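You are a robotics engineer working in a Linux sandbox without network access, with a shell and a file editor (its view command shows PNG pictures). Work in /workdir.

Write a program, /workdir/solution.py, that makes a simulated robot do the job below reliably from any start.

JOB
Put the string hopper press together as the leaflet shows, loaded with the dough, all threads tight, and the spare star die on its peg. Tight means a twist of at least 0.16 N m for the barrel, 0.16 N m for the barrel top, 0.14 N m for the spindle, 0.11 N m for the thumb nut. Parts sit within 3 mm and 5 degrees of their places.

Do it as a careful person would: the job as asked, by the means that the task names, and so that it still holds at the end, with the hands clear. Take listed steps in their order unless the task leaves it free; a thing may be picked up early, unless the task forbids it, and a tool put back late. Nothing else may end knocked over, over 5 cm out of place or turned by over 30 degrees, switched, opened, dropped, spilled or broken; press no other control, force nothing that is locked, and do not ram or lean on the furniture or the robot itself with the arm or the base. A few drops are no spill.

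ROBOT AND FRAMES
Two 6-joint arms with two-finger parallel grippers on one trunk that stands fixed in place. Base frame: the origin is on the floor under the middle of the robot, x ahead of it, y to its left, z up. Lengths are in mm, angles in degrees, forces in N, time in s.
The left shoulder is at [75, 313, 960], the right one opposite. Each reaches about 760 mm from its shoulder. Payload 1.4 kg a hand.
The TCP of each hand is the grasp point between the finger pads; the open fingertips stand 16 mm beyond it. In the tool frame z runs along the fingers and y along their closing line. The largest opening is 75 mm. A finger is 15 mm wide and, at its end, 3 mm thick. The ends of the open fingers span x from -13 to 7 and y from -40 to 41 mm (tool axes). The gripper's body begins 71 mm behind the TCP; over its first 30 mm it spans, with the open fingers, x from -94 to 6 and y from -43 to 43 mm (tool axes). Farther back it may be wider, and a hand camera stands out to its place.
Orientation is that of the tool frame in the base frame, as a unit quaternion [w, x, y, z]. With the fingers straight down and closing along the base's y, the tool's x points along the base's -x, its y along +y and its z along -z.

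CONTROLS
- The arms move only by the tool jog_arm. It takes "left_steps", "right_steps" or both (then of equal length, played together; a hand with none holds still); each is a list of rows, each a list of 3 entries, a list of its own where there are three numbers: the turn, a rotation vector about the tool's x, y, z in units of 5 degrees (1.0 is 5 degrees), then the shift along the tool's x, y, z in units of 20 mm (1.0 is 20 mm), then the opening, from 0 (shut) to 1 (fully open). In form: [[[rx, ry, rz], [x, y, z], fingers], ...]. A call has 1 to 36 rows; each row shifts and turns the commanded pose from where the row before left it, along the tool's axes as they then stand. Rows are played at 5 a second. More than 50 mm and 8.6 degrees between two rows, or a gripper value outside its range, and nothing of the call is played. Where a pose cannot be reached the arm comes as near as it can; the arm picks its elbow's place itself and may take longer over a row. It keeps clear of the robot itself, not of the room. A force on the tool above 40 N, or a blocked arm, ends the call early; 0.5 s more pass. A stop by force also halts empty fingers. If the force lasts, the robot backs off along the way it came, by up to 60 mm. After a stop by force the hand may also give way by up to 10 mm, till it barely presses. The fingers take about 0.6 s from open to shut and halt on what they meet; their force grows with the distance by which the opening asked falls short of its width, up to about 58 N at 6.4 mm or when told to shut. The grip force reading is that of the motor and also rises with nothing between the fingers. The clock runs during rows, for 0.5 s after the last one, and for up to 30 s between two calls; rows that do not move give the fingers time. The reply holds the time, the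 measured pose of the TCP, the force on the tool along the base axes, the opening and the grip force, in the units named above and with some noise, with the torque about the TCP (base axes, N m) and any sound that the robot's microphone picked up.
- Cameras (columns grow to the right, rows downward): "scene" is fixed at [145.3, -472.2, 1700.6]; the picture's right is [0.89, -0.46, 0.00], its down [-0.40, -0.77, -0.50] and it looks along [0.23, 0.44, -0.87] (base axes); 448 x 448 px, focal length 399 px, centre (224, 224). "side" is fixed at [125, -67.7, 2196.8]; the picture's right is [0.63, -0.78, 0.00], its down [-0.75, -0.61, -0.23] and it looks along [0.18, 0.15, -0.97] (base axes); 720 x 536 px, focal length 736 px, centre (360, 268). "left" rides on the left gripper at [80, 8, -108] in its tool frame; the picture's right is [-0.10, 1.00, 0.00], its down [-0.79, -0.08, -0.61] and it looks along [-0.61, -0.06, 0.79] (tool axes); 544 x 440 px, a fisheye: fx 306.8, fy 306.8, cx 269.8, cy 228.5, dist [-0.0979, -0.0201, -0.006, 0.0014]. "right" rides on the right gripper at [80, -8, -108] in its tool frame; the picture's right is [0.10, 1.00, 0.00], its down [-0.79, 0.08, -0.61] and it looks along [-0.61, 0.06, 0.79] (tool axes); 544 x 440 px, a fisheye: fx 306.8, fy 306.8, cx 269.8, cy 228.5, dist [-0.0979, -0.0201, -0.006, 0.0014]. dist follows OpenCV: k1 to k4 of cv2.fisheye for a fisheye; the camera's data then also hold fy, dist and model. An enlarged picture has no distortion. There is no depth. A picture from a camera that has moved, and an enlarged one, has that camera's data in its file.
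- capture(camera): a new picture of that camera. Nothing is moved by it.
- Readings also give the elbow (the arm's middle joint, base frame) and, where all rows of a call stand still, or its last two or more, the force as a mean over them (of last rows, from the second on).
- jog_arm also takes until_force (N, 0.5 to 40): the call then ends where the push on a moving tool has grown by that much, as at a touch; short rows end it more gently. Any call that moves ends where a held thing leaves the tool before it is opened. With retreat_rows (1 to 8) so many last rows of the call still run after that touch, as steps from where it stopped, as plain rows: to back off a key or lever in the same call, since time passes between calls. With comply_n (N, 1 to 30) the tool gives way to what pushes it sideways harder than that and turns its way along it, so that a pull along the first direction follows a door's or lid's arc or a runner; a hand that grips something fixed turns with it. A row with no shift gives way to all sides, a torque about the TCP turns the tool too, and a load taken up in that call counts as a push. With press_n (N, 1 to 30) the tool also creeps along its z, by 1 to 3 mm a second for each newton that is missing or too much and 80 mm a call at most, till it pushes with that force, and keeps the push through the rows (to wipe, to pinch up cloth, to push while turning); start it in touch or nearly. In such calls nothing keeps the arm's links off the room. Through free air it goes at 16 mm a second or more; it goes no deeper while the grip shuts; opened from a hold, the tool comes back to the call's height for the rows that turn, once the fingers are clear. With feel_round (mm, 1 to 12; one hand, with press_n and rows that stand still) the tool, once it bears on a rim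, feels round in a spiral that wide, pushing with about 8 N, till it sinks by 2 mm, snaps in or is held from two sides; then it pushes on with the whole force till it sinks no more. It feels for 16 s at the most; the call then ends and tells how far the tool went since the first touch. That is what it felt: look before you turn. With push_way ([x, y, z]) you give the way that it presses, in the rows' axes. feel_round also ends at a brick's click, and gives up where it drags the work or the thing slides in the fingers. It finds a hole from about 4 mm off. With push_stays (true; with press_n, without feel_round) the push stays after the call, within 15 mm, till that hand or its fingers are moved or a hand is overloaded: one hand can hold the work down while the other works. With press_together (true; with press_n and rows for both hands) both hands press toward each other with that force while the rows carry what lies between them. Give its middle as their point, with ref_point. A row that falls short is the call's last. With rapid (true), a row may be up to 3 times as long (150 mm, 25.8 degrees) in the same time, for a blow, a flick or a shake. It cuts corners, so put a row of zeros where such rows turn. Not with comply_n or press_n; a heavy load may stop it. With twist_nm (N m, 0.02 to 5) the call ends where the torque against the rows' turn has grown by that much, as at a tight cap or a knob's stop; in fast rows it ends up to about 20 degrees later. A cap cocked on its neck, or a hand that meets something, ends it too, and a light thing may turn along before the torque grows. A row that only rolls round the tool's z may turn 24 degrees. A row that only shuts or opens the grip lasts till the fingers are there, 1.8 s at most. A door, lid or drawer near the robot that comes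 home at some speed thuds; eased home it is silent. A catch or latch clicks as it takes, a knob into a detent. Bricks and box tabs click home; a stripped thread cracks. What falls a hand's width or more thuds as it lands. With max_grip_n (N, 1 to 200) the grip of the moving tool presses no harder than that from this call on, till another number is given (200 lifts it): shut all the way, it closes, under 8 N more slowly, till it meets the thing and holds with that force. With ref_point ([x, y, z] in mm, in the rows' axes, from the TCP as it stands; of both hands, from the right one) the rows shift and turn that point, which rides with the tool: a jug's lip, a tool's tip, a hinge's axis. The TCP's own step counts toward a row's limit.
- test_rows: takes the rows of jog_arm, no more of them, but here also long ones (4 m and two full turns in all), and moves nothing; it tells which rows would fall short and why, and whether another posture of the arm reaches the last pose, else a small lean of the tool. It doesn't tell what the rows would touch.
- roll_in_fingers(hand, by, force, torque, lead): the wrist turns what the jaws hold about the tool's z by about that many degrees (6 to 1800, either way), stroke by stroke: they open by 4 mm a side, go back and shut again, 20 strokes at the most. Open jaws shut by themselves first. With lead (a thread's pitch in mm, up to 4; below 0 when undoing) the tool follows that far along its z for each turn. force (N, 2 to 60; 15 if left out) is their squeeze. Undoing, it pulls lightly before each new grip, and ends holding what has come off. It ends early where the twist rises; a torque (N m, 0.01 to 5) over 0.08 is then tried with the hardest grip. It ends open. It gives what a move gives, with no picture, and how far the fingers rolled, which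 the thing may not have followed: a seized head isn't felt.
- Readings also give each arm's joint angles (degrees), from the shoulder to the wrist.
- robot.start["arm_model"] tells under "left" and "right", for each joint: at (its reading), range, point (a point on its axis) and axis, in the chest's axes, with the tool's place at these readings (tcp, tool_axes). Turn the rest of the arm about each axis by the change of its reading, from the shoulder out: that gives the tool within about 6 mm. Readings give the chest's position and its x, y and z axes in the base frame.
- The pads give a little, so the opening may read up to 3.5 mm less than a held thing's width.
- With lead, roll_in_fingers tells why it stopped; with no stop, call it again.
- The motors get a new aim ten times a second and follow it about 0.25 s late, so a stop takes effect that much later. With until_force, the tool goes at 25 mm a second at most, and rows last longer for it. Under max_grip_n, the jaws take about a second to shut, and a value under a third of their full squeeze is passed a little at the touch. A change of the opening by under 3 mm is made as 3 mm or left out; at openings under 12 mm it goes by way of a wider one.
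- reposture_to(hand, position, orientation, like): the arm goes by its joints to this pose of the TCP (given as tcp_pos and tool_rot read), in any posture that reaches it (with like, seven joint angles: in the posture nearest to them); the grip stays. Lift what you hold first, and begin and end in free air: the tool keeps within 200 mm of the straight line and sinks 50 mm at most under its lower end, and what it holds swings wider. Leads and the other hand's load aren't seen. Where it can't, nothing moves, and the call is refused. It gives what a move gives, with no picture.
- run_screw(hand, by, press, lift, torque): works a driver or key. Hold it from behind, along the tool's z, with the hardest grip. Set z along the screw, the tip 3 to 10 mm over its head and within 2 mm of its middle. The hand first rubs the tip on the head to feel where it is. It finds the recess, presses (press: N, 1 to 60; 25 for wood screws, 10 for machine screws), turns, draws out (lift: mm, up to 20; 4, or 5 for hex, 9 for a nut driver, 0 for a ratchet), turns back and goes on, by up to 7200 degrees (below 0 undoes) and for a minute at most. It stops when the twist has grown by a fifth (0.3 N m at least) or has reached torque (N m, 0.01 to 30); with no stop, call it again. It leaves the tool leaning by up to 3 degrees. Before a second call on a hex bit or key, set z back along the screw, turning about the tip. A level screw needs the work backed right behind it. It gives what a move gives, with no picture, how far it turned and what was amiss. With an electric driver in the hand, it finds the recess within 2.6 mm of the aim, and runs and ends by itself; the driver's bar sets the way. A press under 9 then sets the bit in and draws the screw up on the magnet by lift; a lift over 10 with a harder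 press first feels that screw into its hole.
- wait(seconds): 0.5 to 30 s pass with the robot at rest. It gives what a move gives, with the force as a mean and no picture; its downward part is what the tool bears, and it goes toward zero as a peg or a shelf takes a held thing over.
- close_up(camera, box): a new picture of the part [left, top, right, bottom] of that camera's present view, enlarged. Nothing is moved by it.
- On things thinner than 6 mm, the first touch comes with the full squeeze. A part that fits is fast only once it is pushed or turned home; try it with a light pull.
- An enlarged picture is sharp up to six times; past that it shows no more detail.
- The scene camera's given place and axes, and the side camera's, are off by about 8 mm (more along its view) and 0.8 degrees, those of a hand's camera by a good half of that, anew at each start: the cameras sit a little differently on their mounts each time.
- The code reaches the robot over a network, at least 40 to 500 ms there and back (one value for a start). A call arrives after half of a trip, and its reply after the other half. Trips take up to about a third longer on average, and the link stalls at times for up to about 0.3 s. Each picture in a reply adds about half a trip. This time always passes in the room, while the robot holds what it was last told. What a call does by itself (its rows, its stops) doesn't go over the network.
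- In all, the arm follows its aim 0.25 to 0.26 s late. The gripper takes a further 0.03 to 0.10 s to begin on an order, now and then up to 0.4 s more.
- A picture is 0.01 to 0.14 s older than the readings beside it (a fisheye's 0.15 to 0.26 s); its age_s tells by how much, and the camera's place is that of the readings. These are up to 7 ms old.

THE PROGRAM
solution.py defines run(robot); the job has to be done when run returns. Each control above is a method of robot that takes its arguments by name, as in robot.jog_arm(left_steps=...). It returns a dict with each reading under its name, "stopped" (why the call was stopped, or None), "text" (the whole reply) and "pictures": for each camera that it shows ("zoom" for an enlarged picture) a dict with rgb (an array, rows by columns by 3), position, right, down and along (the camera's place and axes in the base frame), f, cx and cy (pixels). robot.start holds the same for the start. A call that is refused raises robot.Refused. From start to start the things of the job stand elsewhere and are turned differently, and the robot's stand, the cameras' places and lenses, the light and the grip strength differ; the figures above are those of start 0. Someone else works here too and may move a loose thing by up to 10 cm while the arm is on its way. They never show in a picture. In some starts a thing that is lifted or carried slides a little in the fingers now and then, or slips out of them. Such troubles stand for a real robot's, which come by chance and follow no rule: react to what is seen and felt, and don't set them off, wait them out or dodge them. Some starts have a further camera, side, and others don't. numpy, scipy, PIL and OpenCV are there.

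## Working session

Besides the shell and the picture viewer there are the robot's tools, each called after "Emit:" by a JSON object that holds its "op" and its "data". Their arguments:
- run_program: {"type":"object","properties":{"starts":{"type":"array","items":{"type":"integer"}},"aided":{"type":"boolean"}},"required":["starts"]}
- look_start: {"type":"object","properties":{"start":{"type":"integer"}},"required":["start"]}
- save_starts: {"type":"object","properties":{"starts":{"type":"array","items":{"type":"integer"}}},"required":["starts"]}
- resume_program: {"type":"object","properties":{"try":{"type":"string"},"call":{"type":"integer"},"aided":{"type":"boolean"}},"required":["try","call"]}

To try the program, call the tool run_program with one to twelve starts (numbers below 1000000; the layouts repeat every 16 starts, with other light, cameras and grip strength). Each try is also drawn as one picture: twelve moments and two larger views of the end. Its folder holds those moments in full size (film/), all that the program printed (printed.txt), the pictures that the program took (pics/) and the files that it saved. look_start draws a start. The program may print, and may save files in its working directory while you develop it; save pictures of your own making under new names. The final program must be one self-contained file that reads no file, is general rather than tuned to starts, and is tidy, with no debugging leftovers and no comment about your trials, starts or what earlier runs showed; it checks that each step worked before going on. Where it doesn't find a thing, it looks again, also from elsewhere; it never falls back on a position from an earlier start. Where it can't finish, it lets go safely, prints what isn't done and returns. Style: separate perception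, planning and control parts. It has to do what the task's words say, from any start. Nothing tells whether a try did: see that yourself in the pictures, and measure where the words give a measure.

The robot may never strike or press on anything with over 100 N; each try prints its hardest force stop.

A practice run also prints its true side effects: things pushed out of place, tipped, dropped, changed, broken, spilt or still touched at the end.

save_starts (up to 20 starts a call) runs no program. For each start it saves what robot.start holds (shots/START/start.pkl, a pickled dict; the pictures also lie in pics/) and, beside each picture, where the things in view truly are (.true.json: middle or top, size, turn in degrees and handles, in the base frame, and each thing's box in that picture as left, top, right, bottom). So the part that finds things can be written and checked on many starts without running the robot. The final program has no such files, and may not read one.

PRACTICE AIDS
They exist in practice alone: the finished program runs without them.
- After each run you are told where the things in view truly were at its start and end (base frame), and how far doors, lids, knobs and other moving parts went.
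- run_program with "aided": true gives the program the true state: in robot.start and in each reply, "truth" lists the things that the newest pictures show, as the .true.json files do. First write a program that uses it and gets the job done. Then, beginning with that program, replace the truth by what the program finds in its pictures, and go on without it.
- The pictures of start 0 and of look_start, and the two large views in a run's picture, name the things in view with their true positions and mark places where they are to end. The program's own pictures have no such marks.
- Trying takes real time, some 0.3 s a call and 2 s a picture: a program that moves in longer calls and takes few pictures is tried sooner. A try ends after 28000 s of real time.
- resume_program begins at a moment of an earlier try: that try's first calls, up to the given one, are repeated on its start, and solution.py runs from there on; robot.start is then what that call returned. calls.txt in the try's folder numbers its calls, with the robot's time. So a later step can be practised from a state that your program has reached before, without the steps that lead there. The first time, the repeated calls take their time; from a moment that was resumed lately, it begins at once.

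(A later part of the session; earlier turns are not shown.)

```bash
cd /workdir && cat src/40_plan.py src/50_arm.py
```

```text
# ======================================================================
# Planning: postures, grasps and paths
# ======================================================================

STRAIGHT_ELBOW = 20.0
TILTS = range(0, 50, 5)
TRAVEL_ROOM = 30.0
RISE = 20.0         # how far over its mouth a part is brought before it is lined up


def hand_pose(tip, yaw, tilt):
    """The tool's pose with the fingertips at a point, tilted from down toward the bearing yaw."""
    axes = rotation((0, 0, yaw)) @ rotation((0, 180 - tilt, 0))
    return pose(tip - axes @ FINGERTIP, axes)


def hand_yaw(tool):
    return bearing(tool[:3, 1]) - 90


def outward(arm, point):
    return bearing(point - arm.foot)


def reach(arm, tool, near=None, margin=3.0):
    """Joint angles for a pose of the tool that keep a margin to the limits, or None."""
    low, high = arm.chain.low + margin, arm.chain.high - margin
    low[2] = max(low[2], STRAIGHT_ELBOW + 2 * margin)
    if near is None:
        swing = np.sign(arm.chain.axes[0, 2]) * outward(arm, tool[:3, 3])
        near = np.array([swing, 35, 85, 50, 90, 0.0])
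    return solve_joints(arm.forward, tool, near, low, high)


def clearance(world, arm, joints, gap, without=None, tips=True):
    """The least room between the arm with its load and the things on the table."""
    tool, _, places, _ = arm.forward(joints)
    balls = hand_balls(5 * round(gap / 5))
    balls = balls if tips else balls[balls[:, 2] < 4]
    points = np.vstack([apply(tool, balls[:, :3]), np.linspace(places[2], places[4], 5)])
    radii = np.r_[balls[:, 3], [45] * 5]
    if arm.held and tips:
        corners = np.vstack(Group(arm.held.shapes, tool @ arm.hold).hulls())[::2]
        points, radii = np.vstack([points, corners]), np.r_[radii, np.zeros(len(corners))]
    room = min((points[:, 2] - radii).min() - world.table - TRAY_FLOOR, 60)
    for body in world.obstacles(without):
        near = np.linalg.norm(points[:, :2] - body.position[:2], axis=1) - radii < 130 + room
        if near.any():
            room = min(room, (body.distance(points[near]) - radii[near]).min())
    return room


def straight_path(arm, goal, step=15.0):
    """Joint angles that take the hand to a pose along a straight line."""
    start, joints, path = arm.tool, arm.joints, []
    twist = difference(goal, start)
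    count = 1 + int(max(norm(twist[:3]) / step, norm(twist[3:]) / 8))
    for share in np.arange(1, count + 1) / count:
        joints = reach(arm, nudged(start, share * twist), joints, margin=0.5)
        if joints is None:
            raise Trouble("a pose is out of reach")
        path.append(joints)
    return path


def raised(arm, joints, height):
    """The posture with the hand lifted to a height, and drawn in if it must be."""
    tool = arm.forward(joints)[0]
    inward = -heading(outward(arm, tool[:3, 3]))
    for drawn in range(0, 200, 20):
        lifted = shifted(tool, UP * max(height - tool[2, 3], 0) + inward * drawn)
        posture = reach(arm, lifted, joints)
        if posture is not None:
            return posture
    return joints


def free_path(world, arm, goal):
    """Joint angles that lead to the goal posture over the things on the table.

    Near its two ends, which may lie close to something, the path needs less room.
    """
    gap = max(arm.gap, arm.asked_gap)
    ends = np.array([arm.forward(joints)[0][:3, 3] for joints in (arm.joints, goal)])
    rooms = np.array([clearance(world, arm, joints, gap) - 2 for joints in (arm.joints, goal)])

    def spare_room(joints):
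        aside = np.linalg.norm(arm.forward(joints)[0][:2, 3] - ends[:, :2], axis=1)
        return clearance(world, arm, joints, gap) - min(TRAVEL_ROOM, *(rooms + 0.6 * aside))

    best = (-np.inf, [goal])
    for height in np.r_[0, np.arange(ends[:, 2].min() + 25, world.table + 380, 25)]:
        path = [raised(arm, arm.joints, height), raised(arm, goal, height), goal] if height else [goal]
        spare = np.inf
        for a, b in zip([arm.joints, *path], path):
            for joints in np.linspace(a, b, 3 + int(np.abs(b - a).max() / 2.5))[1:-1]:
                if spare > best[0]:
                    spare = min(spare, spare_room(joints))
        if spare >= 0:
            return path
        best = max(best, (spare, path), key=lambda item: item[0])
    if best[0] < 12 - TRAVEL_ROOM:
        raise Trouble("there is no free way for the arm")
    return best[1]


def vantage(world, arm, point, distance, turn=0.0, tilt=10.0, roll=0.0, below=10.0):
    """A posture in which the camera sees a point from a distance, clear of the fingertips."""
    eye = arm.mount[:3, 3]
    sight = rotation((0, below, 0)) @ unit(FINGERTIP - eye)
    for more in range(0, 45, 5):
        for share in (1.0, 0.6):
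            tool = hand_pose(np.zeros(3), outward(arm, point) + turn * share, tilt + more)
            tool = tool @ pose(turn=(roll * share, 0, 0))
            tool = shifted(tool, point - apply(tool, eye + sight * distance))
            joints = reach(arm, tool, margin=5)
            if joints is not None and clearance(world, arm, joints, FULL_GAP) > 40:
                return joints
    return None


def rate_posture(world, arm, tip, yaw, tilt, gap, rise, without=None):
    """What it costs to work at a point with this hand pose, coming from rise mm above."""
    joints = reach(arm, hand_pose(tip, yaw, tilt), margin=6)
    if joints is None or reach(arm, hand_pose(tip + UP * rise, yaw, tilt), joints, 4) is None:
        return np.inf
    room = clearance(world, arm, joints, gap, without, tips=False)
    if room < 3:
        return np.inf
    return 1.5 * max(14 - room, 0) + 0.08 * abs(wrap(yaw - outward(arm, tip)))


def best_yaw(world, arm, tip, yaws, *posture):
    """The cheapest of some bearings for the hand, with its cost."""
    best = (np.inf, None)
    for yaw in sorted(yaws, key=lambda yaw: abs(wrap(yaw - outward(arm, tip)))):
        if best[0] > 0.08 * abs(wrap(yaw - outward(arm, tip))):
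            best = min(best, (rate_posture(world, arm, tip, yaw, *posture), yaw), key=lambda b: b[0])
    return best


def any_yaws(arm, point):
    return list(outward(arm, point) + np.arange(-105, 106, 15))


def open_gap(kind):
    return min(kind.width + 22, FULL_GAP)


def plan_grasp(world, arm, kind, seat, pick_yaws=None, seat_yaws=None):
    """The tilt and the two bearings of the hand for taking a part and bringing it to its seat."""
    start = world.loose[kind][:3, 3] + UP * kind.grip
    end = seat[:3, 3] + UP * (kind.release - kind.seat[2] + kind.grip)
    best = (np.inf,)
    for tilt in sorted(TILTS, key=lambda tilt: abs(tilt - kind.tilt)):
        cost = 0.4 * abs(tilt - kind.tilt)
        if cost < best[0]:
            put, seat_yaw = best_yaw(world, arm, end, seat_yaws or any_yaws(arm, end), tilt,
                                     kind.width + 8, RISE + kind.mouth - kind.release)
            if cost + put < best[0]:
                take, pick_yaw = best_yaw(world, arm, start, pick_yaws or any_yaws(arm, start), tilt,
                                          open_gap(kind), hover_height(kind), kind)
                best = min(best, (cost + put + take, tilt, pick_yaw, seat_yaw), key=lambda b: b[0])
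    if best[0] == np.inf:
        raise Trouble(f"the {kind.name} cannot be reached")
    return best[1:]


def hover_height(kind):
    """How far over its grip the hand waits before it comes down on a part."""
    return max(kind.height - kind.grip + 15, 28)


def carrying_pose(arm, point, yaw):
    """The tool's pose that holds its part upright on a point, with the hand at a bearing."""
    tool = turned(arm.tool, -lean_of(arm.tool @ arm.hold), point)
    tool = turned(tool, UP * (yaw - hand_yaw(tool)), point)
    return shifted(tool, point - (tool @ arm.hold)[:3, 3])


def stroke_range(world, arm, tool):
    """How far the hand can turn either way about the press's axis from this pose."""
    limits = []
    for step in (-5, 5):
        angle, joints = 0, arm.joints
        while True:
            joints = reach(arm, turned(tool, UP * (angle + step), world.stand[:3, 3]), joints, 6)
            if joints is None:
                break
            angle += step
        limits.append(angle)
    return limits


def plan_drag(world, arms):
    """The shift over the bare table that brings the stand nearest to both arms."""
    x, length, width, corner = PLATE
    rim = np.array(slab(x, 0, 0, length, width, corner, 3))
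    rim = apply(world.stand, np.vstack([np.linspace(a, b, 1 + int(norm(b - a) / 10), endpoint=False)
                                        for a, b in zip(rim, np.roll(rim, -1, 0))]))[:, :2]
    cells = np.c_[world.cells.reshape(-1, 2), np.full(world.bare.size, world.table + 6)]
    under = (world.press().distance(cells) < 14).reshape(world.bare.shape)
    bare = cv2.morphologyEx((world.bare | under).astype(np.uint8), cv2.MORPH_CLOSE, np.ones((2, 2)))
    room = cv2.distanceTransform(bare, cv2.DIST_L2, 5) * world.CELL

    def room_at(shift):
        places = (rim + shift - world.cells[0, 0]) / world.CELL
        return pick_pixels(room, places[:, ::-1]).min()

    def cost(shift):
        ring = world.stand[:2, 3] + shift
        far = {side: norm(ring - arm.foot[:2]) for side, arm in arms.items()}
        return max(far["right"], far["left"] - 40, 400) + 0.05 * norm(shift)

    shifts = [np.array([dx, dy], float) for dx in range(-260, 1, 10) for dy in range(-120, 121, 10)]
    for shift in sorted(shifts, key=cost):
        if cost(shift) > cost(np.zeros(2)) - 15:
            break
        if all(room_at(shift * share) >= 8 + 10 * min(2 * share, 1) for share in np.linspace(1, 0.1, 10)):
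            return np.r_[shift, 0]
    return None


# ======================================================================
# Control: one arm with its hand and camera
# ======================================================================

ROW_SHIFT, ROW_TURN, MOST_ROWS = 48.0, 8.4, 36
# The joints trail their orders: by their friction (degrees), and by their load (N m a degree).
FRICTION = np.array([0.3, 0.75, 0.6, 0.45, 0.4, 0.38])
STIFFNESS = np.array([1.4, 1.4, 1.4, 0.175, 0.175, 0.175])
SHOULDER, WRIST, ROLL = 1, [3, 4], 5


def tool_reading(reply, side):
    w, x, y, z = reply[f"{side}_tool_rot"]
    return pose(reply[f"{side}_tcp_pos"], Rotation.from_quat((x, y, z, w)).as_matrix())


class Arm:
    """Drives an arm by joint angles as they read, and knows where that puts its hand."""

    def __init__(self, robot, side, reckoner):
        self.robot, self.side, self.reckoner = robot, side, reckoner
        self.chain = reckoner.chains[side]
        self.lens = robot.start["pictures"][side]
        self.mount = inverse(tool_reading(robot.start, side)) @ camera_pose(self.lens)
        self.joints = self.read_joints(robot.start)
        self.order = self.joints.copy()
        self.gap = self.asked_gap = min(robot.start[f"{side}_finger_gap"], FULL_GAP)
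        self.play, self.twist, self.grip_force = np.zeros(6), 0.0, 0.0
        self.held, self.hold = None, None       # the part in the hand, and its pose in tool axes

    # Where the hand is

    def read_joints(self, reply):
        rough = np.array(reply[f"{self.side}_joint angles"], float)[self.chain.used]
        fine = solve_joints(self.chain.forward, tool_reading(reply, self.side), rough)
        return rough if fine is None else fine

    def forward(self, joints):
        return self.reckoner.forward(self.side, joints, self.play)

    @property
    def tool(self):
        return self.forward(self.joints)[0]

    @property
    def foot(self):
        return self.chain.points[0]

    def load(self):
        """The held part where it is now."""
        return Group(held_shapes(self.held, round(self.gap, 1)), self.tool @ self.hold)

    def lead(self, joints, push=0.0):
        """How far the orders must lead the joints to bear the held part and to push down."""
        lever = np.degrees(self.chain.forward(joints)[1][2]) / 1000
        return ((self.held.weight if self.held else 0.0) - push) * lever / STIFFNESS

    @property
    def ease(self):
        """The orders under which the joints stay where they are, with no strain."""
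        return self.joints + self.lead(self.joints)

    # Its camera

    def place_view(self, view):
        view.pose = self.tool @ self.mount
        view.screens = [Group(hand_shapes(self.gap), self.tool)]
        if self.held:
            view.screens.append(self.load())
        return view

    def look(self, points=None):
        """The camera's whole picture, or an enlarged one that shows these points."""
        if points is not None:
            lens = View(self.lens, self.tool @ self.mount)
            pixels = np.clip(lens.project(points), 0, (lens.width, lens.height))
            half = max(np.ptp(pixels, axis=0).max() / 2, 45)
            middle = (pixels.min(0) + pixels.max(0)) / 2
            if half < 150 and norm(middle - lens.centre) + half < 270:
                corners = np.clip([middle - half, middle + half], 0, (lens.width, lens.height))
                reply = self.robot.close_up(camera=self.side, box=[int(c) for c in corners.ravel()])
                return self.place_view(View(reply["pictures"]["zoom"]))
        return self.place_view(View(self.robot.capture(camera=self.side)["pictures"][self.side]))

    # Its motions

    def rows_for(self, orders):
        rows, last, now = [], self.order, self.chain.forward(self.order)[0]
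        for order in orders:
            step = difference(self.chain.forward(order)[0], now)
            count = 1 + int(max(norm(step[:3]) / ROW_SHIFT, norm(step[3:]) / ROW_TURN))
            for between in np.linspace(last, order, count + 1)[1:]:
                then = self.chain.forward(between)[0]
                step, now = inverse(now) @ then, then
                rows.append((between, [(rotation_vector(step) / 5).tolist(),
                                       (step[:3, 3] / 20).tolist(), self.asked_gap / FULL_GAP]))
            last = order
        return rows

    def send(self, orders, rest=2, **options):
        """Plays joint orders, a row each, and then rests. Returns why it was stopped, if so."""
        rows = self.rows_for([*orders, *[orders[-1]] * rest])
        while rows:
            batch, rows = rows[:MOST_ROWS], rows[MOST_ROWS:]
            reply = self.robot.jog_arm(**{f"{self.side}_steps": [row for _, row in batch]}, **options)
            self.order = batch[-1][0]
            self.note(reply)
            if reply["stopped"]:
                self.order = self.joints.copy()
                return reply["stopped"]
        return None

    def note(self, reply):
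        before, self.joints = self.joints, self.read_joints(reply)
        self.gap = reply[f"{self.side}_finger_gap"]
        self.grip_force = reply[f"{self.side}_grip_force"]
        self.twist = reply[f"{self.side}_moment"][2]
        moved = self.joints - before
        pull = np.tanh((self.order - self.ease) / 0.15)
        self.play += (pull - self.play) * ramp(np.abs(moved), 0.1, 0.4)
        self.reckoner.note_motion(self.side, np.abs(moved).max())

    def follow(self, path, speed=35.0, turning=7.0, **options):
        """Goes through these joint angles, leading the joints by what friction holds back.

        speed and turning are the most for one row.
        """
        path = np.array([self.joints, *path])
        tools = [self.chain.forward(joints)[0] for joints in path]
        steps = np.array([difference(b, a) for a, b in zip(tools, tools[1:])])
        lengths = np.maximum(np.linalg.norm(steps[:, :3], axis=1) / speed,
                             np.linalg.norm(steps[:, 3:], axis=1) / turning) + 1e-6
        ends = np.r_[0, np.cumsum(lengths)]
        count = int(ends[-1]) + 3
        pace = np.minimum(np.minimum(np.arange(count) + 1, count - np.arange(count)), 3)
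        marks = np.cumsum(pace) / pace.sum() * ends[-1]
        legs = np.diff(path, axis=0)[np.clip(np.searchsorted(ends, marks) - 1, 0, len(steps) - 1)]
        ways = np.tanh(legs / 0.4)
        stations = np.array([np.interp(marks, ends, column) for column in path.T]).T
        leads = np.array([self.lead(joints) for joints in stations])
        return self.send(stations + leads + FRICTION * ways, **options)

    def relax(self):
        """Takes the strain off the joints, so that they stay where they are."""
        self.send([self.ease], rest=0)

    def miss(self, goal, tip):
        """The twist that brings a point of the hand (tool axes) to where the tool's goal puts it."""
        tool = self.tool
        return carry_twist(tool[:3, 3], apply(tool, tip)) @ difference(goal, tool)

    def rates(self, tip):
        """The twist of a point of the hand (tool axes) for a degree of each joint."""
        tool, rates = self.forward(self.joints)[:2]
        return carry_twist(tool[:3, 3], apply(tool, tip)) @ rates

    def settle(self, goal, tip, across=0.5, height=1.5, lean=1.5, rounds=12):
        """Brings a point of the hand to its goal in small steps, by as few joints as will do.

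        A joint that sticks is led further each time. Tells if the goal was reached.
        """
        extra, last = np.zeros(6), np.ones(6)
        for _ in range(rounds):
            miss, rates, change = self.miss(goal, tip), self.rates(tip), np.zeros(6)
            if norm(miss[:2]) > 5 + across or abs(miss[2]) > 4 + height or norm(miss[3:]) > lean:
                change = np.linalg.solve(rates, miss)
            elif abs(miss[2]) > height:
                change[[SHOULDER, *WRIST]] = np.linalg.solve(rates[:3, [SHOULDER, *WRIST]], miss[:3])
            elif norm(miss[:2]) > across:
                change[WRIST] = np.linalg.solve(rates[:2, WRIST], miss[:2])
            else:
                return True
            way = np.sign(change) * (np.abs(change) > 0.15 * min(across, 1))
            extra, before = extra * (way == last), self.joints
            order = self.ease + change * np.abs(way) + way * (0.7 * FRICTION + extra)
            self.send([np.where((way == 0) & (last == 0), self.order, order)], rest=1)
            extra = (extra + 0.15) * (np.abs(self.joints - before) < 0.5 * np.abs(change))
            last = way
        return False

    def sinking(self, tip):
        """How a point of the hand moves for a millimetre's descent by the shoulder alone, and
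        the degrees which that takes."""
        way = self.rates(tip)[:3, SHOULDER]
        return way / -way[2], 1 / -way[2]

    def sink(self, depth):
        """Lowers the hand by the shoulder alone: the other joints stick, so it stays in line."""
        turn = depth * self.sinking(FINGERTIP)[1]
        first, last = self.ease, self.ease
        last[SHOULDER] += turn + np.sign(turn) * FRICTION[SHOULDER]
        return self.send(np.linspace(first, last, 2 + int(norm(last - first) / 0.25)))

    def swing(self, tools, push=0.0, **options):
        """Goes through poses that lie a row apart, bearing down with a force."""
        path = [self.joints]
        for tool in tools:
            path.append(reach(self, tool, path[-1], margin=0.5))
            if path[-1] is None:
                raise Trouble("a pose is out of reach")
        ways = np.tanh(np.diff(path[1:], axis=0) / 0.4)
        return self.send([joints + self.lead(joints, push) + FRICTION * way
                          for joints, way in zip(path[2:], ways)], **options)

    def set_gap(self, gap, squeeze=None):
        self.asked_gap = float(np.clip(gap, 0, FULL_GAP))
        self.send([self.order], **({"max_grip_n": squeeze} if squeeze else {}))

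    def grip(self, kind):
        """Closes the fingers on a part. Tells if they feel it."""
        self.set_gap(kind.width - kind.bite, kind.squeeze)
        return self.feels(kind)

    def feels(self, kind):
        return self.grip_force > 0.8 and self.gap < kind.width + 2.5
```

```bash
cd /workdir && cat src/60_job.py dev/hooks.py dev/x7.py dev/build.sh
```

```text
# ======================================================================
# Control: the job
# ======================================================================

# Looks at the stand from which an arm learns its errors: distance, turn, tilt and roll.
LESSONS = ((290, 0, 10, 0), (250, 55, 5, 0), (330, 25, 30, 12), (250, -55, 5, 0),
           (330, -25, 30, -12), (220, 0, 20, 0))
# Places to look for parts from: ahead, aside of the stand's first place, and the hand's turn.
SURVEY_SPOTS = ((470, 265, 0), (470, 200, 25), (520, 320, -25), (380, 265, 0), (400, 60, 0))


class Job:
    def __init__(self, robot):
        self.robot = robot
        chest = pose(robot.start["chest position"])
        reckoner = Reckoner({side: Chain(robot.start["arm_model"][side], chest) for side in SIDES})
        self.arms = {side: Arm(robot, side, reckoner) for side in SIDES}
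        self.world = World(reckoner)

    # Getting about

    def travel(self, arm, joints):
        """Takes the arm through free air to a posture."""
        if joints is None:
            raise Trouble("a pose is out of reach")
        self.check(arm.follow(free_path(self.world, arm, joints)))

    def slide(self, arm, goal, speed=12.0, **options):
        """Takes the hand straight to a pose."""
        self.check(arm.follow(straight_path(arm, goal), speed, **options))

    @staticmethod
    def check(stopped):
        if stopped:
            raise Trouble(f"a move was stopped: {stopped}")

    def park(self, arm):
        yaw = 25 * np.sign(arm.foot[1])
        tip = arm.foot * (1, 1, 0) + 270 * heading(yaw) + UP * (self.world.table + 230)
        self.travel(arm, reach(arm, hand_pose(tip, yaw, 10)))

    # Getting to know the table

    def spot_stand(self):
        """Finds the stand roughly, in the pictures at hand or else from new places."""
        world, pictures = self.world, self.robot.start["pictures"]
        views = [arm.place_view(View(pictures[side])) for side, arm in self.arms.items()]
        views += [View(picture) for name, picture in pictures.items() if name not in SIDES]
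        if world.find_stand(views, doubt=15):
            return
        for arm in self.arms.values():
            self.travel(arm, vantage(world, arm, np.array([480, 0, world.table]), 400))
            found = world.find_stand([arm.look()], doubt=15)
            self.park(arm)
            if found:
                return
        raise Trouble("the stand is not to be seen")

    def see_press(self, arm, points=None, slide=4.0):
        """Looks at the press and corrects the hand's pose by it, searching for it if need be."""
        world = self.world
        view = arm.look(points)
        if arm.held and not fit_hold(arm, view):
            raise Trouble(f"the {arm.held.name} is not to be seen in the hand")
        if world.fix_hand(arm, view, slide):
            return view
        world.reckoner.doubt_stand(8, 4)
        if world.fix_hand(arm, view, 15, 20):
            return view
        view = arm.look() if view.dist is None else view
        if world.find_stand([view], doubt=15) and world.fix_hand(arm, view, 15, 20):
            return view
        raise Trouble("the stand is not to be seen")

    def learn_arm(self, arm):
        """Looks at the stand from several sides, which shows the arm's and the camera's errors."""
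        world, mounted, learnt = self.world, False, 0
        arm.asked_gap = FULL_GAP
        for distance, *stance in LESSONS:
            joints = vantage(world, arm, apply(world.stand, (PLATE[0], 0, 30)), distance, *stance)
            if joints is None:
                continue
            self.travel(arm, joints)
            if not mounted:
                fingers = np.vstack([finger_cut(i, FULL_GAP, side) for i in (0, 1) for side in (-1, 1)])
                mounted = fit_camera_mount(arm, arm.look(apply(arm.tool, 1.2 * fingers)))
            if mounted and not learnt:
                world.find_stand([arm.look()], doubt=20)
            if mounted:
                self.see_press(arm, np.vstack(world.press().hulls()), slide=20 if learnt < 3 else 8)
                learnt += 1
        if learnt < 3:
            raise Trouble(f"the {arm.side} arm could not be measured")

    def survey(self, arm, kinds):
        """Looks over the table from one place after another till these parts are found."""
        world, missing, side = self.world, list(kinds), np.sign(arm.foot[1])
        for x, y, turn in SURVEY_SPOTS:
            point = np.array([x, self.middle + side * y, world.table])
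            joints = vantage(world, arm, point, 370, side * turn, tilt=5, below=24)
            if joints is not None:
                self.travel(arm, joints)
                view = arm.look()
                world.map_bare_table(view)
                missing = [kind for kind in missing if kind not in world.find_parts(view, missing)]
            if not missing:
                break
        return missing

    def prepare(self):
        world = self.world
        self.spot_stand()
        self.middle = world.stand[1, 3]
        for arm in self.arms.values():
            self.park(arm)
        for arm in self.arms.values():
            self.learn_arm(arm)
            self.travel(arm, vantage(world, arm, world.stand[:3, 3] - (110, 0, 0), 370, 0, 0, 0, 20))
            world.map_bare_table(arm.look())
            self.survey(arm, [kind for kind in PARTS if HANDS[kind] == arm.side])
            self.park(arm)

    def draw_stand_near(self):
        """Slides the stand toward the robot, where both hands can work on it from above."""
        world, shift = self.world, plan_drag(self.world, self.arms)
        if shift is None:
            return
        target = world.stand[:3, 3] + shift
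        arm = min(self.arms.values(), key=lambda arm: norm(arm.foot - world.stand[:3, 3]))
        tip = apply(world.stand, UP * STAND.grip)
        cost, yaw, tilt = min((*best_yaw(world, arm, tip, any_yaws(arm, tip), tilt, FULL_GAP, 35),
                               tilt) for tilt in TILTS[2:])
        arm.asked_gap = FULL_GAP
        self.travel(arm, reach(arm, hand_pose(tip + UP * 30, yaw, tilt)))
        self.see_press(arm, around(tip, 70))
        goal = hand_pose(apply(world.stand, UP * (STAND.grip + 1)), yaw, tilt)
        self.slide(arm, goal)
        arm.settle(goal, FINGERTIP, across=1.5, height=1.5)
        arm.grip(STAND)
        grasp = inverse(arm.tool) @ world.stand
        for _ in range(2):
            shift = (target - (arm.tool @ grasp)[:3, 3]) * (1, 1, 0)
            if norm(shift) > 8:
                goal = shifted(goal, shift)
                self.slide(arm, goal)
        arm.relax()
        world.reckoner.put_stand(arm.tool @ grasp)
        arm.set_gap(FULL_GAP)
        self.slide(arm, shifted(arm.tool, UP * 40))
        self.see_press(arm, around(apply(world.stand, UP * 40), 90), slide=8)

    # Taking a part

    def see_part(self, arm, kind, slide=10.0):
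        points = np.vstack(Group(kind.shapes, self.world.loose[kind]).hulls())
        view = arm.look(np.vstack([points + slide + 3, points - slide - 3]))
        return self.world.fix_part(view, kind, slide)

    def yaws(self, arm, kind):
        """The bearings at which the hand may take a part, and bring it."""
        world = self.world
        if kind is HANDLE:
            square = yaw_of(world.stand @ world.fitted[SPINDLE])
            return (list(yaw_of(world.loose[kind]) + np.array([0, 180])),
                    list(square + np.array([0, 90, 180, 270])))
        if kind.pitch:
            return None, list(outward(arm, world.stand[:3, 3]) + np.array([90, 75]))
        return None, None

    def take(self, arm, kind):
        """Picks a part up. Returns the bearing at which the hand is to bring it to its seat."""
        world = self.world
        tilt, yaw, seat_yaw = plan_grasp(world, arm, kind, world.stand @ pose(kind.seat), *self.yaws(arm, kind))

        def grasp(above=0.0):
            return hand_pose(apply(world.loose[kind], UP * (kind.grip + above)), yaw, tilt)

        arm.asked_gap = open_gap(kind)
        self.travel(arm, reach(arm, grasp(hover_height(kind))))
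        if not self.see_part(arm, kind):
            raise Trouble(f"the {kind.name} is not where it was")
        arm.settle(grasp(hover_height(kind)), FINGERTIP, across=3, height=8, lean=3)
        self.slide(arm, grasp(1.0))
        for _ in range(3):
            arm.settle(grasp(), FINGERTIP, across=1.3, height=kind.leeway, rounds=8)
            if not self.see_part(arm, kind, slide=3):
                raise Trouble(f"the {kind.name} is not where it was")
            miss = arm.miss(grasp(), FINGERTIP)
            if norm(miss[:2]) < 2.0 and abs(miss[2]) < kind.leeway + 0.5:
                break
        if not arm.grip(kind):
            raise Trouble(f"the fingers did not close on the {kind.name}")
        frame = world.loose.pop(kind)
        frame = frame if kind is HANDLE else pose(frame[:3, 3], UP * hand_yaw(arm.tool))
        arm.held, arm.hold = kind, inverse(arm.tool) @ frame
        arm.hold[1, 3] -= apply(arm.hold, UP * kind.grip)[1]
        self.slide(arm, shifted(arm.tool, UP * (35 if kind.holder else 18)))
        return seat_yaw

    # Bringing it to its seat

    def mouth(self, kind):
        """Where the part's underside first meets the press."""
        return apply(self.world.stand, (*kind.seat[:2], kind.mouth))

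    def over_mouth(self, arm):
        """How high the held part, or else the fingertips beside it, stand over its mouth."""
        return (arm.load().position - self.mouth(arm.held))[2]

    def line_up(self, arm, yaw, touch=0.0, above=3.5, within=0.8):
        """Holds the part so that sinking takes it to its mouth, as the camera sees the two.

        touch is the part's height over the mouth at which the sinking will end.
        """
        kind = arm.held

        def goal(height):
            way = arm.sinking(arm.hold[:3, 3])[0]
            return carrying_pose(arm, self.mouth(kind) + UP * touch - way * (height - touch), yaw)

        self.slide(arm, goal(touch + above))
        for _ in range(5):
            arm.settle(goal(touch + above), arm.hold[:3, 3], across=2.5, height=1.8, lean=1.2, rounds=6)
            arm.settle(goal(self.over_mouth(arm)), arm.hold[:3, 3], across=0.75 * within, height=3, lean=3)
            self.see_press(arm, around(self.mouth(kind), 50), slide=0)
            if norm(arm.miss(goal(self.over_mouth(arm)), arm.hold[:3, 3])[:2]) < within:
                break

    def bring(self, arm, yaw):
        """Carries the part to some way over its mouth, and looks at the two."""
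        kind = arm.held
        self.travel(arm, reach(arm, carrying_pose(arm, self.mouth(kind) + UP * RISE, yaw)))
        self.see_press(arm, around(self.mouth(kind), 75))

    def enter(self, arm, yaw):
        """Lowers the part into or over its mouth, again and again till it goes."""
        kind = arm.held
        way_in = min(kind.mouth - kind.release, 6.0)
        touch = 0.0 if way_in else max((arm.load().position - apply(arm.tool, FINGERTIP))[2], 0)
        for _ in range(6):
            self.line_up(arm, yaw, touch)
            self.check(arm.sink(self.over_mouth(arm) - touch + way_in + 1.5))
            self.see_press(arm, around(self.mouth(kind), 50), slide=0)
            aside = norm((arm.load().position - self.mouth(kind))[:2])
            if self.over_mouth(arm) < -0.45 * way_in if way_in else aside < 1.0:
                return
            self.check(arm.sink(-4))
        raise Trouble(f"the {kind.name} does not go in")

    def lower(self, arm, yaw):
        """Takes the part, which has entered, down to where it is let go."""
        kind = arm.held
        goal = carrying_pose(arm, apply(self.world.stand, (*kind.seat[:2], kind.release)), yaw)
        if (arm.tool[:3, 3] - goal[:3, 3])[2] > 2.5:
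            self.slide(arm, goal, speed=6)

    def screw_in(self, arm):
        """Turns the part home stroke by stroke, and tightens it."""
        kind, axis = arm.held, self.world.stand[:3, 3].copy()
        start = carrying_pose(arm, axis + UP * kind.release, hand_yaw(arm.tool))
        low, high = stroke_range(self.world, arm, start)
        angle = sunk = 0.0

        def turn(to, step=8.0, screwing=True, **options):
            nonlocal angle, sunk
            angles = np.linspace(angle, to, 2 + int(abs(to - angle) / step))
            drops = sunk + np.maximum(angle - angles, 0) * screwing * kind.pitch / 360
            stopped = arm.swing([shifted(turned(start, UP * a, axis), -UP * drop)
                                 for a, drop in zip(angles, drops)], 2.0 * screwing, **options)
            reached = angle + wrap(hand_yaw(arm.tool) - hand_yaw(start) - angle + (angle - to) / 2) \
                - (angle - to) / 2 if stopped else to
            angle, sunk = reached, np.interp(-reached, -angles, drops) if to < angle else sunk
            return stopped

        def grip_anew(at):
            turn(angle, screwing=False)
            arm.set_gap(kind.width + 14)
            self.check(turn(at, screwing=False))
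            arm.grip(kind)

        arm.held = None
        for _ in range(30):
            if turn(low, twist_nm=0.12):
                if angle < low + 45:
                    grip_anew((low + high) / 2)
                twists = []
                while angle > low and len(twists) < 20:
                    self.check(turn(angle - 2))
                    twists.append(arm.twist)
                    if np.mean(twists[-2:]) > 1.5 * kind.tight + 0.08:
                        turn(angle + 1.5)
                        arm.held = kind
                        return twists
            grip_anew(high)
        raise Trouble(f"the {kind.name} does not get tight")

    def let_go(self, arm, rise=30.0):
        arm.set_gap(arm.held.width + 10)
        arm.held = None
        self.slide(arm, shifted(arm.tool, UP * rise))


HANDS = {kind: "left" if kind in (STAR_DIE, BRASS_DIE, DOUGH, TOP) else "right" for kind in PARTS}


# ---------------- dev hooks (never part of the final program)
import pickle,time,os,traceback
np.set_printoptions(precision=2,suppress=True,linewidth=170)
LOG=open('dev.log','w',buffering=1);CALLS=[0];PIC=[0];T0=time.time();LAST={};SAVE_RAW=False
def log(*a): print('[%d]'%CALLS[0],*a,file=LOG)
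def say(*a): log(*a);print(*a)
class Counting:
    def __init__(s,robot): s._r=robot;s.start=robot.start;s.Refused=robot.Refused
    def __getattr__(s,n):
        f=getattr(s._r,n)
        def g(**k):
            r=f(**k);CALLS[0]+=1;LAST[n]=r
            for t in r.get('truth',[]) if isinstance(r.get('truth'),list) else []: LAST['T'+t['name']]=t
            extra=[l for l in r['text'].split('\n') if not l.startswith(('clock','left_','right_','chest','left joints','right joints','truth'))]
            if n not in('capture','close_up') and (r.get('stopped') or extra): log('TEXT',n,r.get('stopped'),extra)
            return r
        return g
def overlay(view,bodies):
    im=view.rgb[...,::-1].copy()
    for b in bodies:
        o=Outline(view,b,[x for x in [*view.screens,*bodies] if x is not b])
        if len(o)<1: continue
        _,px,n=o.place();way,w=o.offsets(3)
        for p,a,b in zip(px,way,w):
            cv2.circle(im,tuple(np.round(p*16).astype(int)),12,(255,255,0) if b>0 and abs(a)<1.5 else (255,0,255),-1,cv2.LINE_AA,4)
    return im[::-1,::-1].copy()
_fit=fit_edges
def fit_edges(view,expected,spread,obstacles=(),slide=0.0,reach=8.0):
    r=_fit(view,expected,spread,obstacles,slide,reach)
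    import sys
    who=sys._getframe(1).f_code.co_name
    if who!='search':
        if not hasattr(view,'n'): view.n=CALLS[0];view.drawn=[]
        view.drawn=[d for d in view.drawn if d[0]!=who]+[(who,Group(expected.shapes,r.pose))]
        sc=view.screens;view.screens=sc[:1];im=overlay(view,[d[1] for d in view.drawn]);view.screens=sc
        cv2.imwrite('v%04d.jpg'%view.n,im,[1,92])
        log('fit',who,'sup %.2f'%r.support,'d',difference(r.pose,expected.pose),'sd',np.diag(r.covariance)**.5)
    return r
_note=Arm.note
def note(s,reply):
    _note(s,reply);import sys
    f=sys._getframe(2);who=f.f_code.co_name+'<'+f.f_back.f_code.co_name
    log(s.side[0],who,'t%.0f'%reply['clock'],'tip',apply(s.tool,FINGERTIP).round(1),'lag',s.order-s.joints,'gap',s.gap,reply[s.side+'_grip_force'],'f',np.array(reply.get(s.side+'_mean force',reply[s.side+'_contact_force'])).round(1),'m',reply[s.side+'_moment'])
Arm.note=note
KINDS={k.name:k for k in (STAND,*PARTS)}
ARMKEYS=('mount','joints','order','gap','asked_gap','play','hold','lens')
def dump(job,name):
    w=job.world;r=w.reckoner
    d=dict(calls=CALLS[0],rk=(r.errors,r.covariance,r.stand),fitted={k.name:v for k,v in w.fitted.items()},loose={k.name:v for k,v in w.loose.items()},bare=w.bare,
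      arms={h:({k:getattr(a,k) for k in ARMKEYS},a.held and a.held.name) for h,a in job.arms.items()},start={k:v for k,v in job.robot.start.items() if k!='truth'})
    pickle.dump(d,open(name+'.pkl','wb'));say('CHECKPOINT',name,CALLS[0],'real %.0fs'%(time.time()-T0))
def restore(robot,path):
    d=pickle.load(open(path,'rb'));robot=Counting(robot);robot.start=d['start'];job=Job(robot);w=job.world;r=w.reckoner;CALLS[0]=d['calls']
    r.errors,r.covariance,r.stand=d['rk'];w.fitted={KINDS[k]:v for k,v in d['fitted'].items()};w.loose={KINDS[k]:v for k,v in d['loose'].items()};w.bare=d['bare']
    for h,(a,held) in d['arms'].items():
        for k,v in a.items():
            if k in ARMKEYS: setattr(job.arms[h],k,v)
        job.arms[h].held=held and KINDS[held]
    return job
TRUE={'stand':'press stand','dough':'dough roll'}
def true(kind):
    t=LAST.get('T'+TRUE.get(kind.name,kind.name));return t and (t['centre'],t['foot_top_z'],t['yaw'],t['tilt'])
def guarded(f):
    def run(robot):
        try: f(robot)
        except Exception: say(*[f"{f.name}:{f.lineno}" for f in traceback.extract_tb(__import__("sys").exc_info()[2])],traceback.format_exc().splitlines()[-1][:200])
    return run
def rel(job,kind):
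    t=true(kind);s=true(STAND)
    ring=np.array(s[0][:2])+25*heading(s[2])[:2];seat=ring+kind.seat[0]*heading(s[2])[:2]
    say('TRUE',kind.name,'off',np.array(t[0][:2])-seat,'z',np.array(t[1])-720,'yaw',wrap(t[2]-s[2]),'tilt',t[3])
_look=Arm.look;_place=Arm.place_view;JOB=[];RECS=open('looks.pkl','wb')
def record(s,v):
    if not JOB: return
    w=JOB[0].world
    pickle.dump(dict(n=CALLS[0],side=s.side,f=v.f,centre=v.centre,position=list(v.read),pose=v.pose,tool=s.tool,gap=s.gap,held=s.held and s.held.name,hold=s.hold,stand=w.stand,
      fitted={k.name:x for k,x in w.fitted.items()},loose={k.name:x for k,x in w.loose.items()},truth={k[1:]:t for k,t in LAST.items() if k[0]=='T'}),RECS);RECS.flush()
_vinit=View.__init__
def vinit(s,picture,frame=None): _vinit(s,picture,frame);s.read=picture['position']
View.__init__=vinit
def place(s,v): _place(s,v);record(s,v);return v
Arm.place_view=place
_jinit=Job.__init__
def jinit(s,robot): _jinit(s,robot);JOB[:]=[s]
Job.__init__=jinit
def step(job,k,check=True):
    w=job.world;a=job.arms[HANDS[k]];o=job.arms['left' if a.side=='right' else 'right']
    if norm(o.tool[:2,3]-w.stand[:2,3])<250: job.park(o)
    try: yaw=job.take(a,k)
    except Trouble as t:
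        say(t);job.middle=114;del w.loose[k];say(job.survey(a,[k]));yaw=job.take(a,k)
    job.bring(a,yaw);job.enter(a,yaw);say(k.name,'entered',a.load().position-job.mouth(k));rel(job,k)
    dump(job,k.name.split()[-1]+'_in')
    if k.pitch: say(np.array(job.screw_in(a)))
    else: job.lower(a,yaw)
    job.let_go(a);w.fitted[k]=pose(k.seat);job.see_press(a,around(job.mouth(k),60));rel(job,k)
    dump(job,k.name.split()[-1])
@guarded
def run(robot):
    job=restore(robot,'/workdir/runs/023_start0/barrel.pkl');w=job.world
    for k in (DOUGH,PISTON,TOP): step(job,k)
#!/bin/bash
cd /workdir; cat src/*.py dev/hooks.py "$1" > solution.py; python3 -m py_compile solution.py
```

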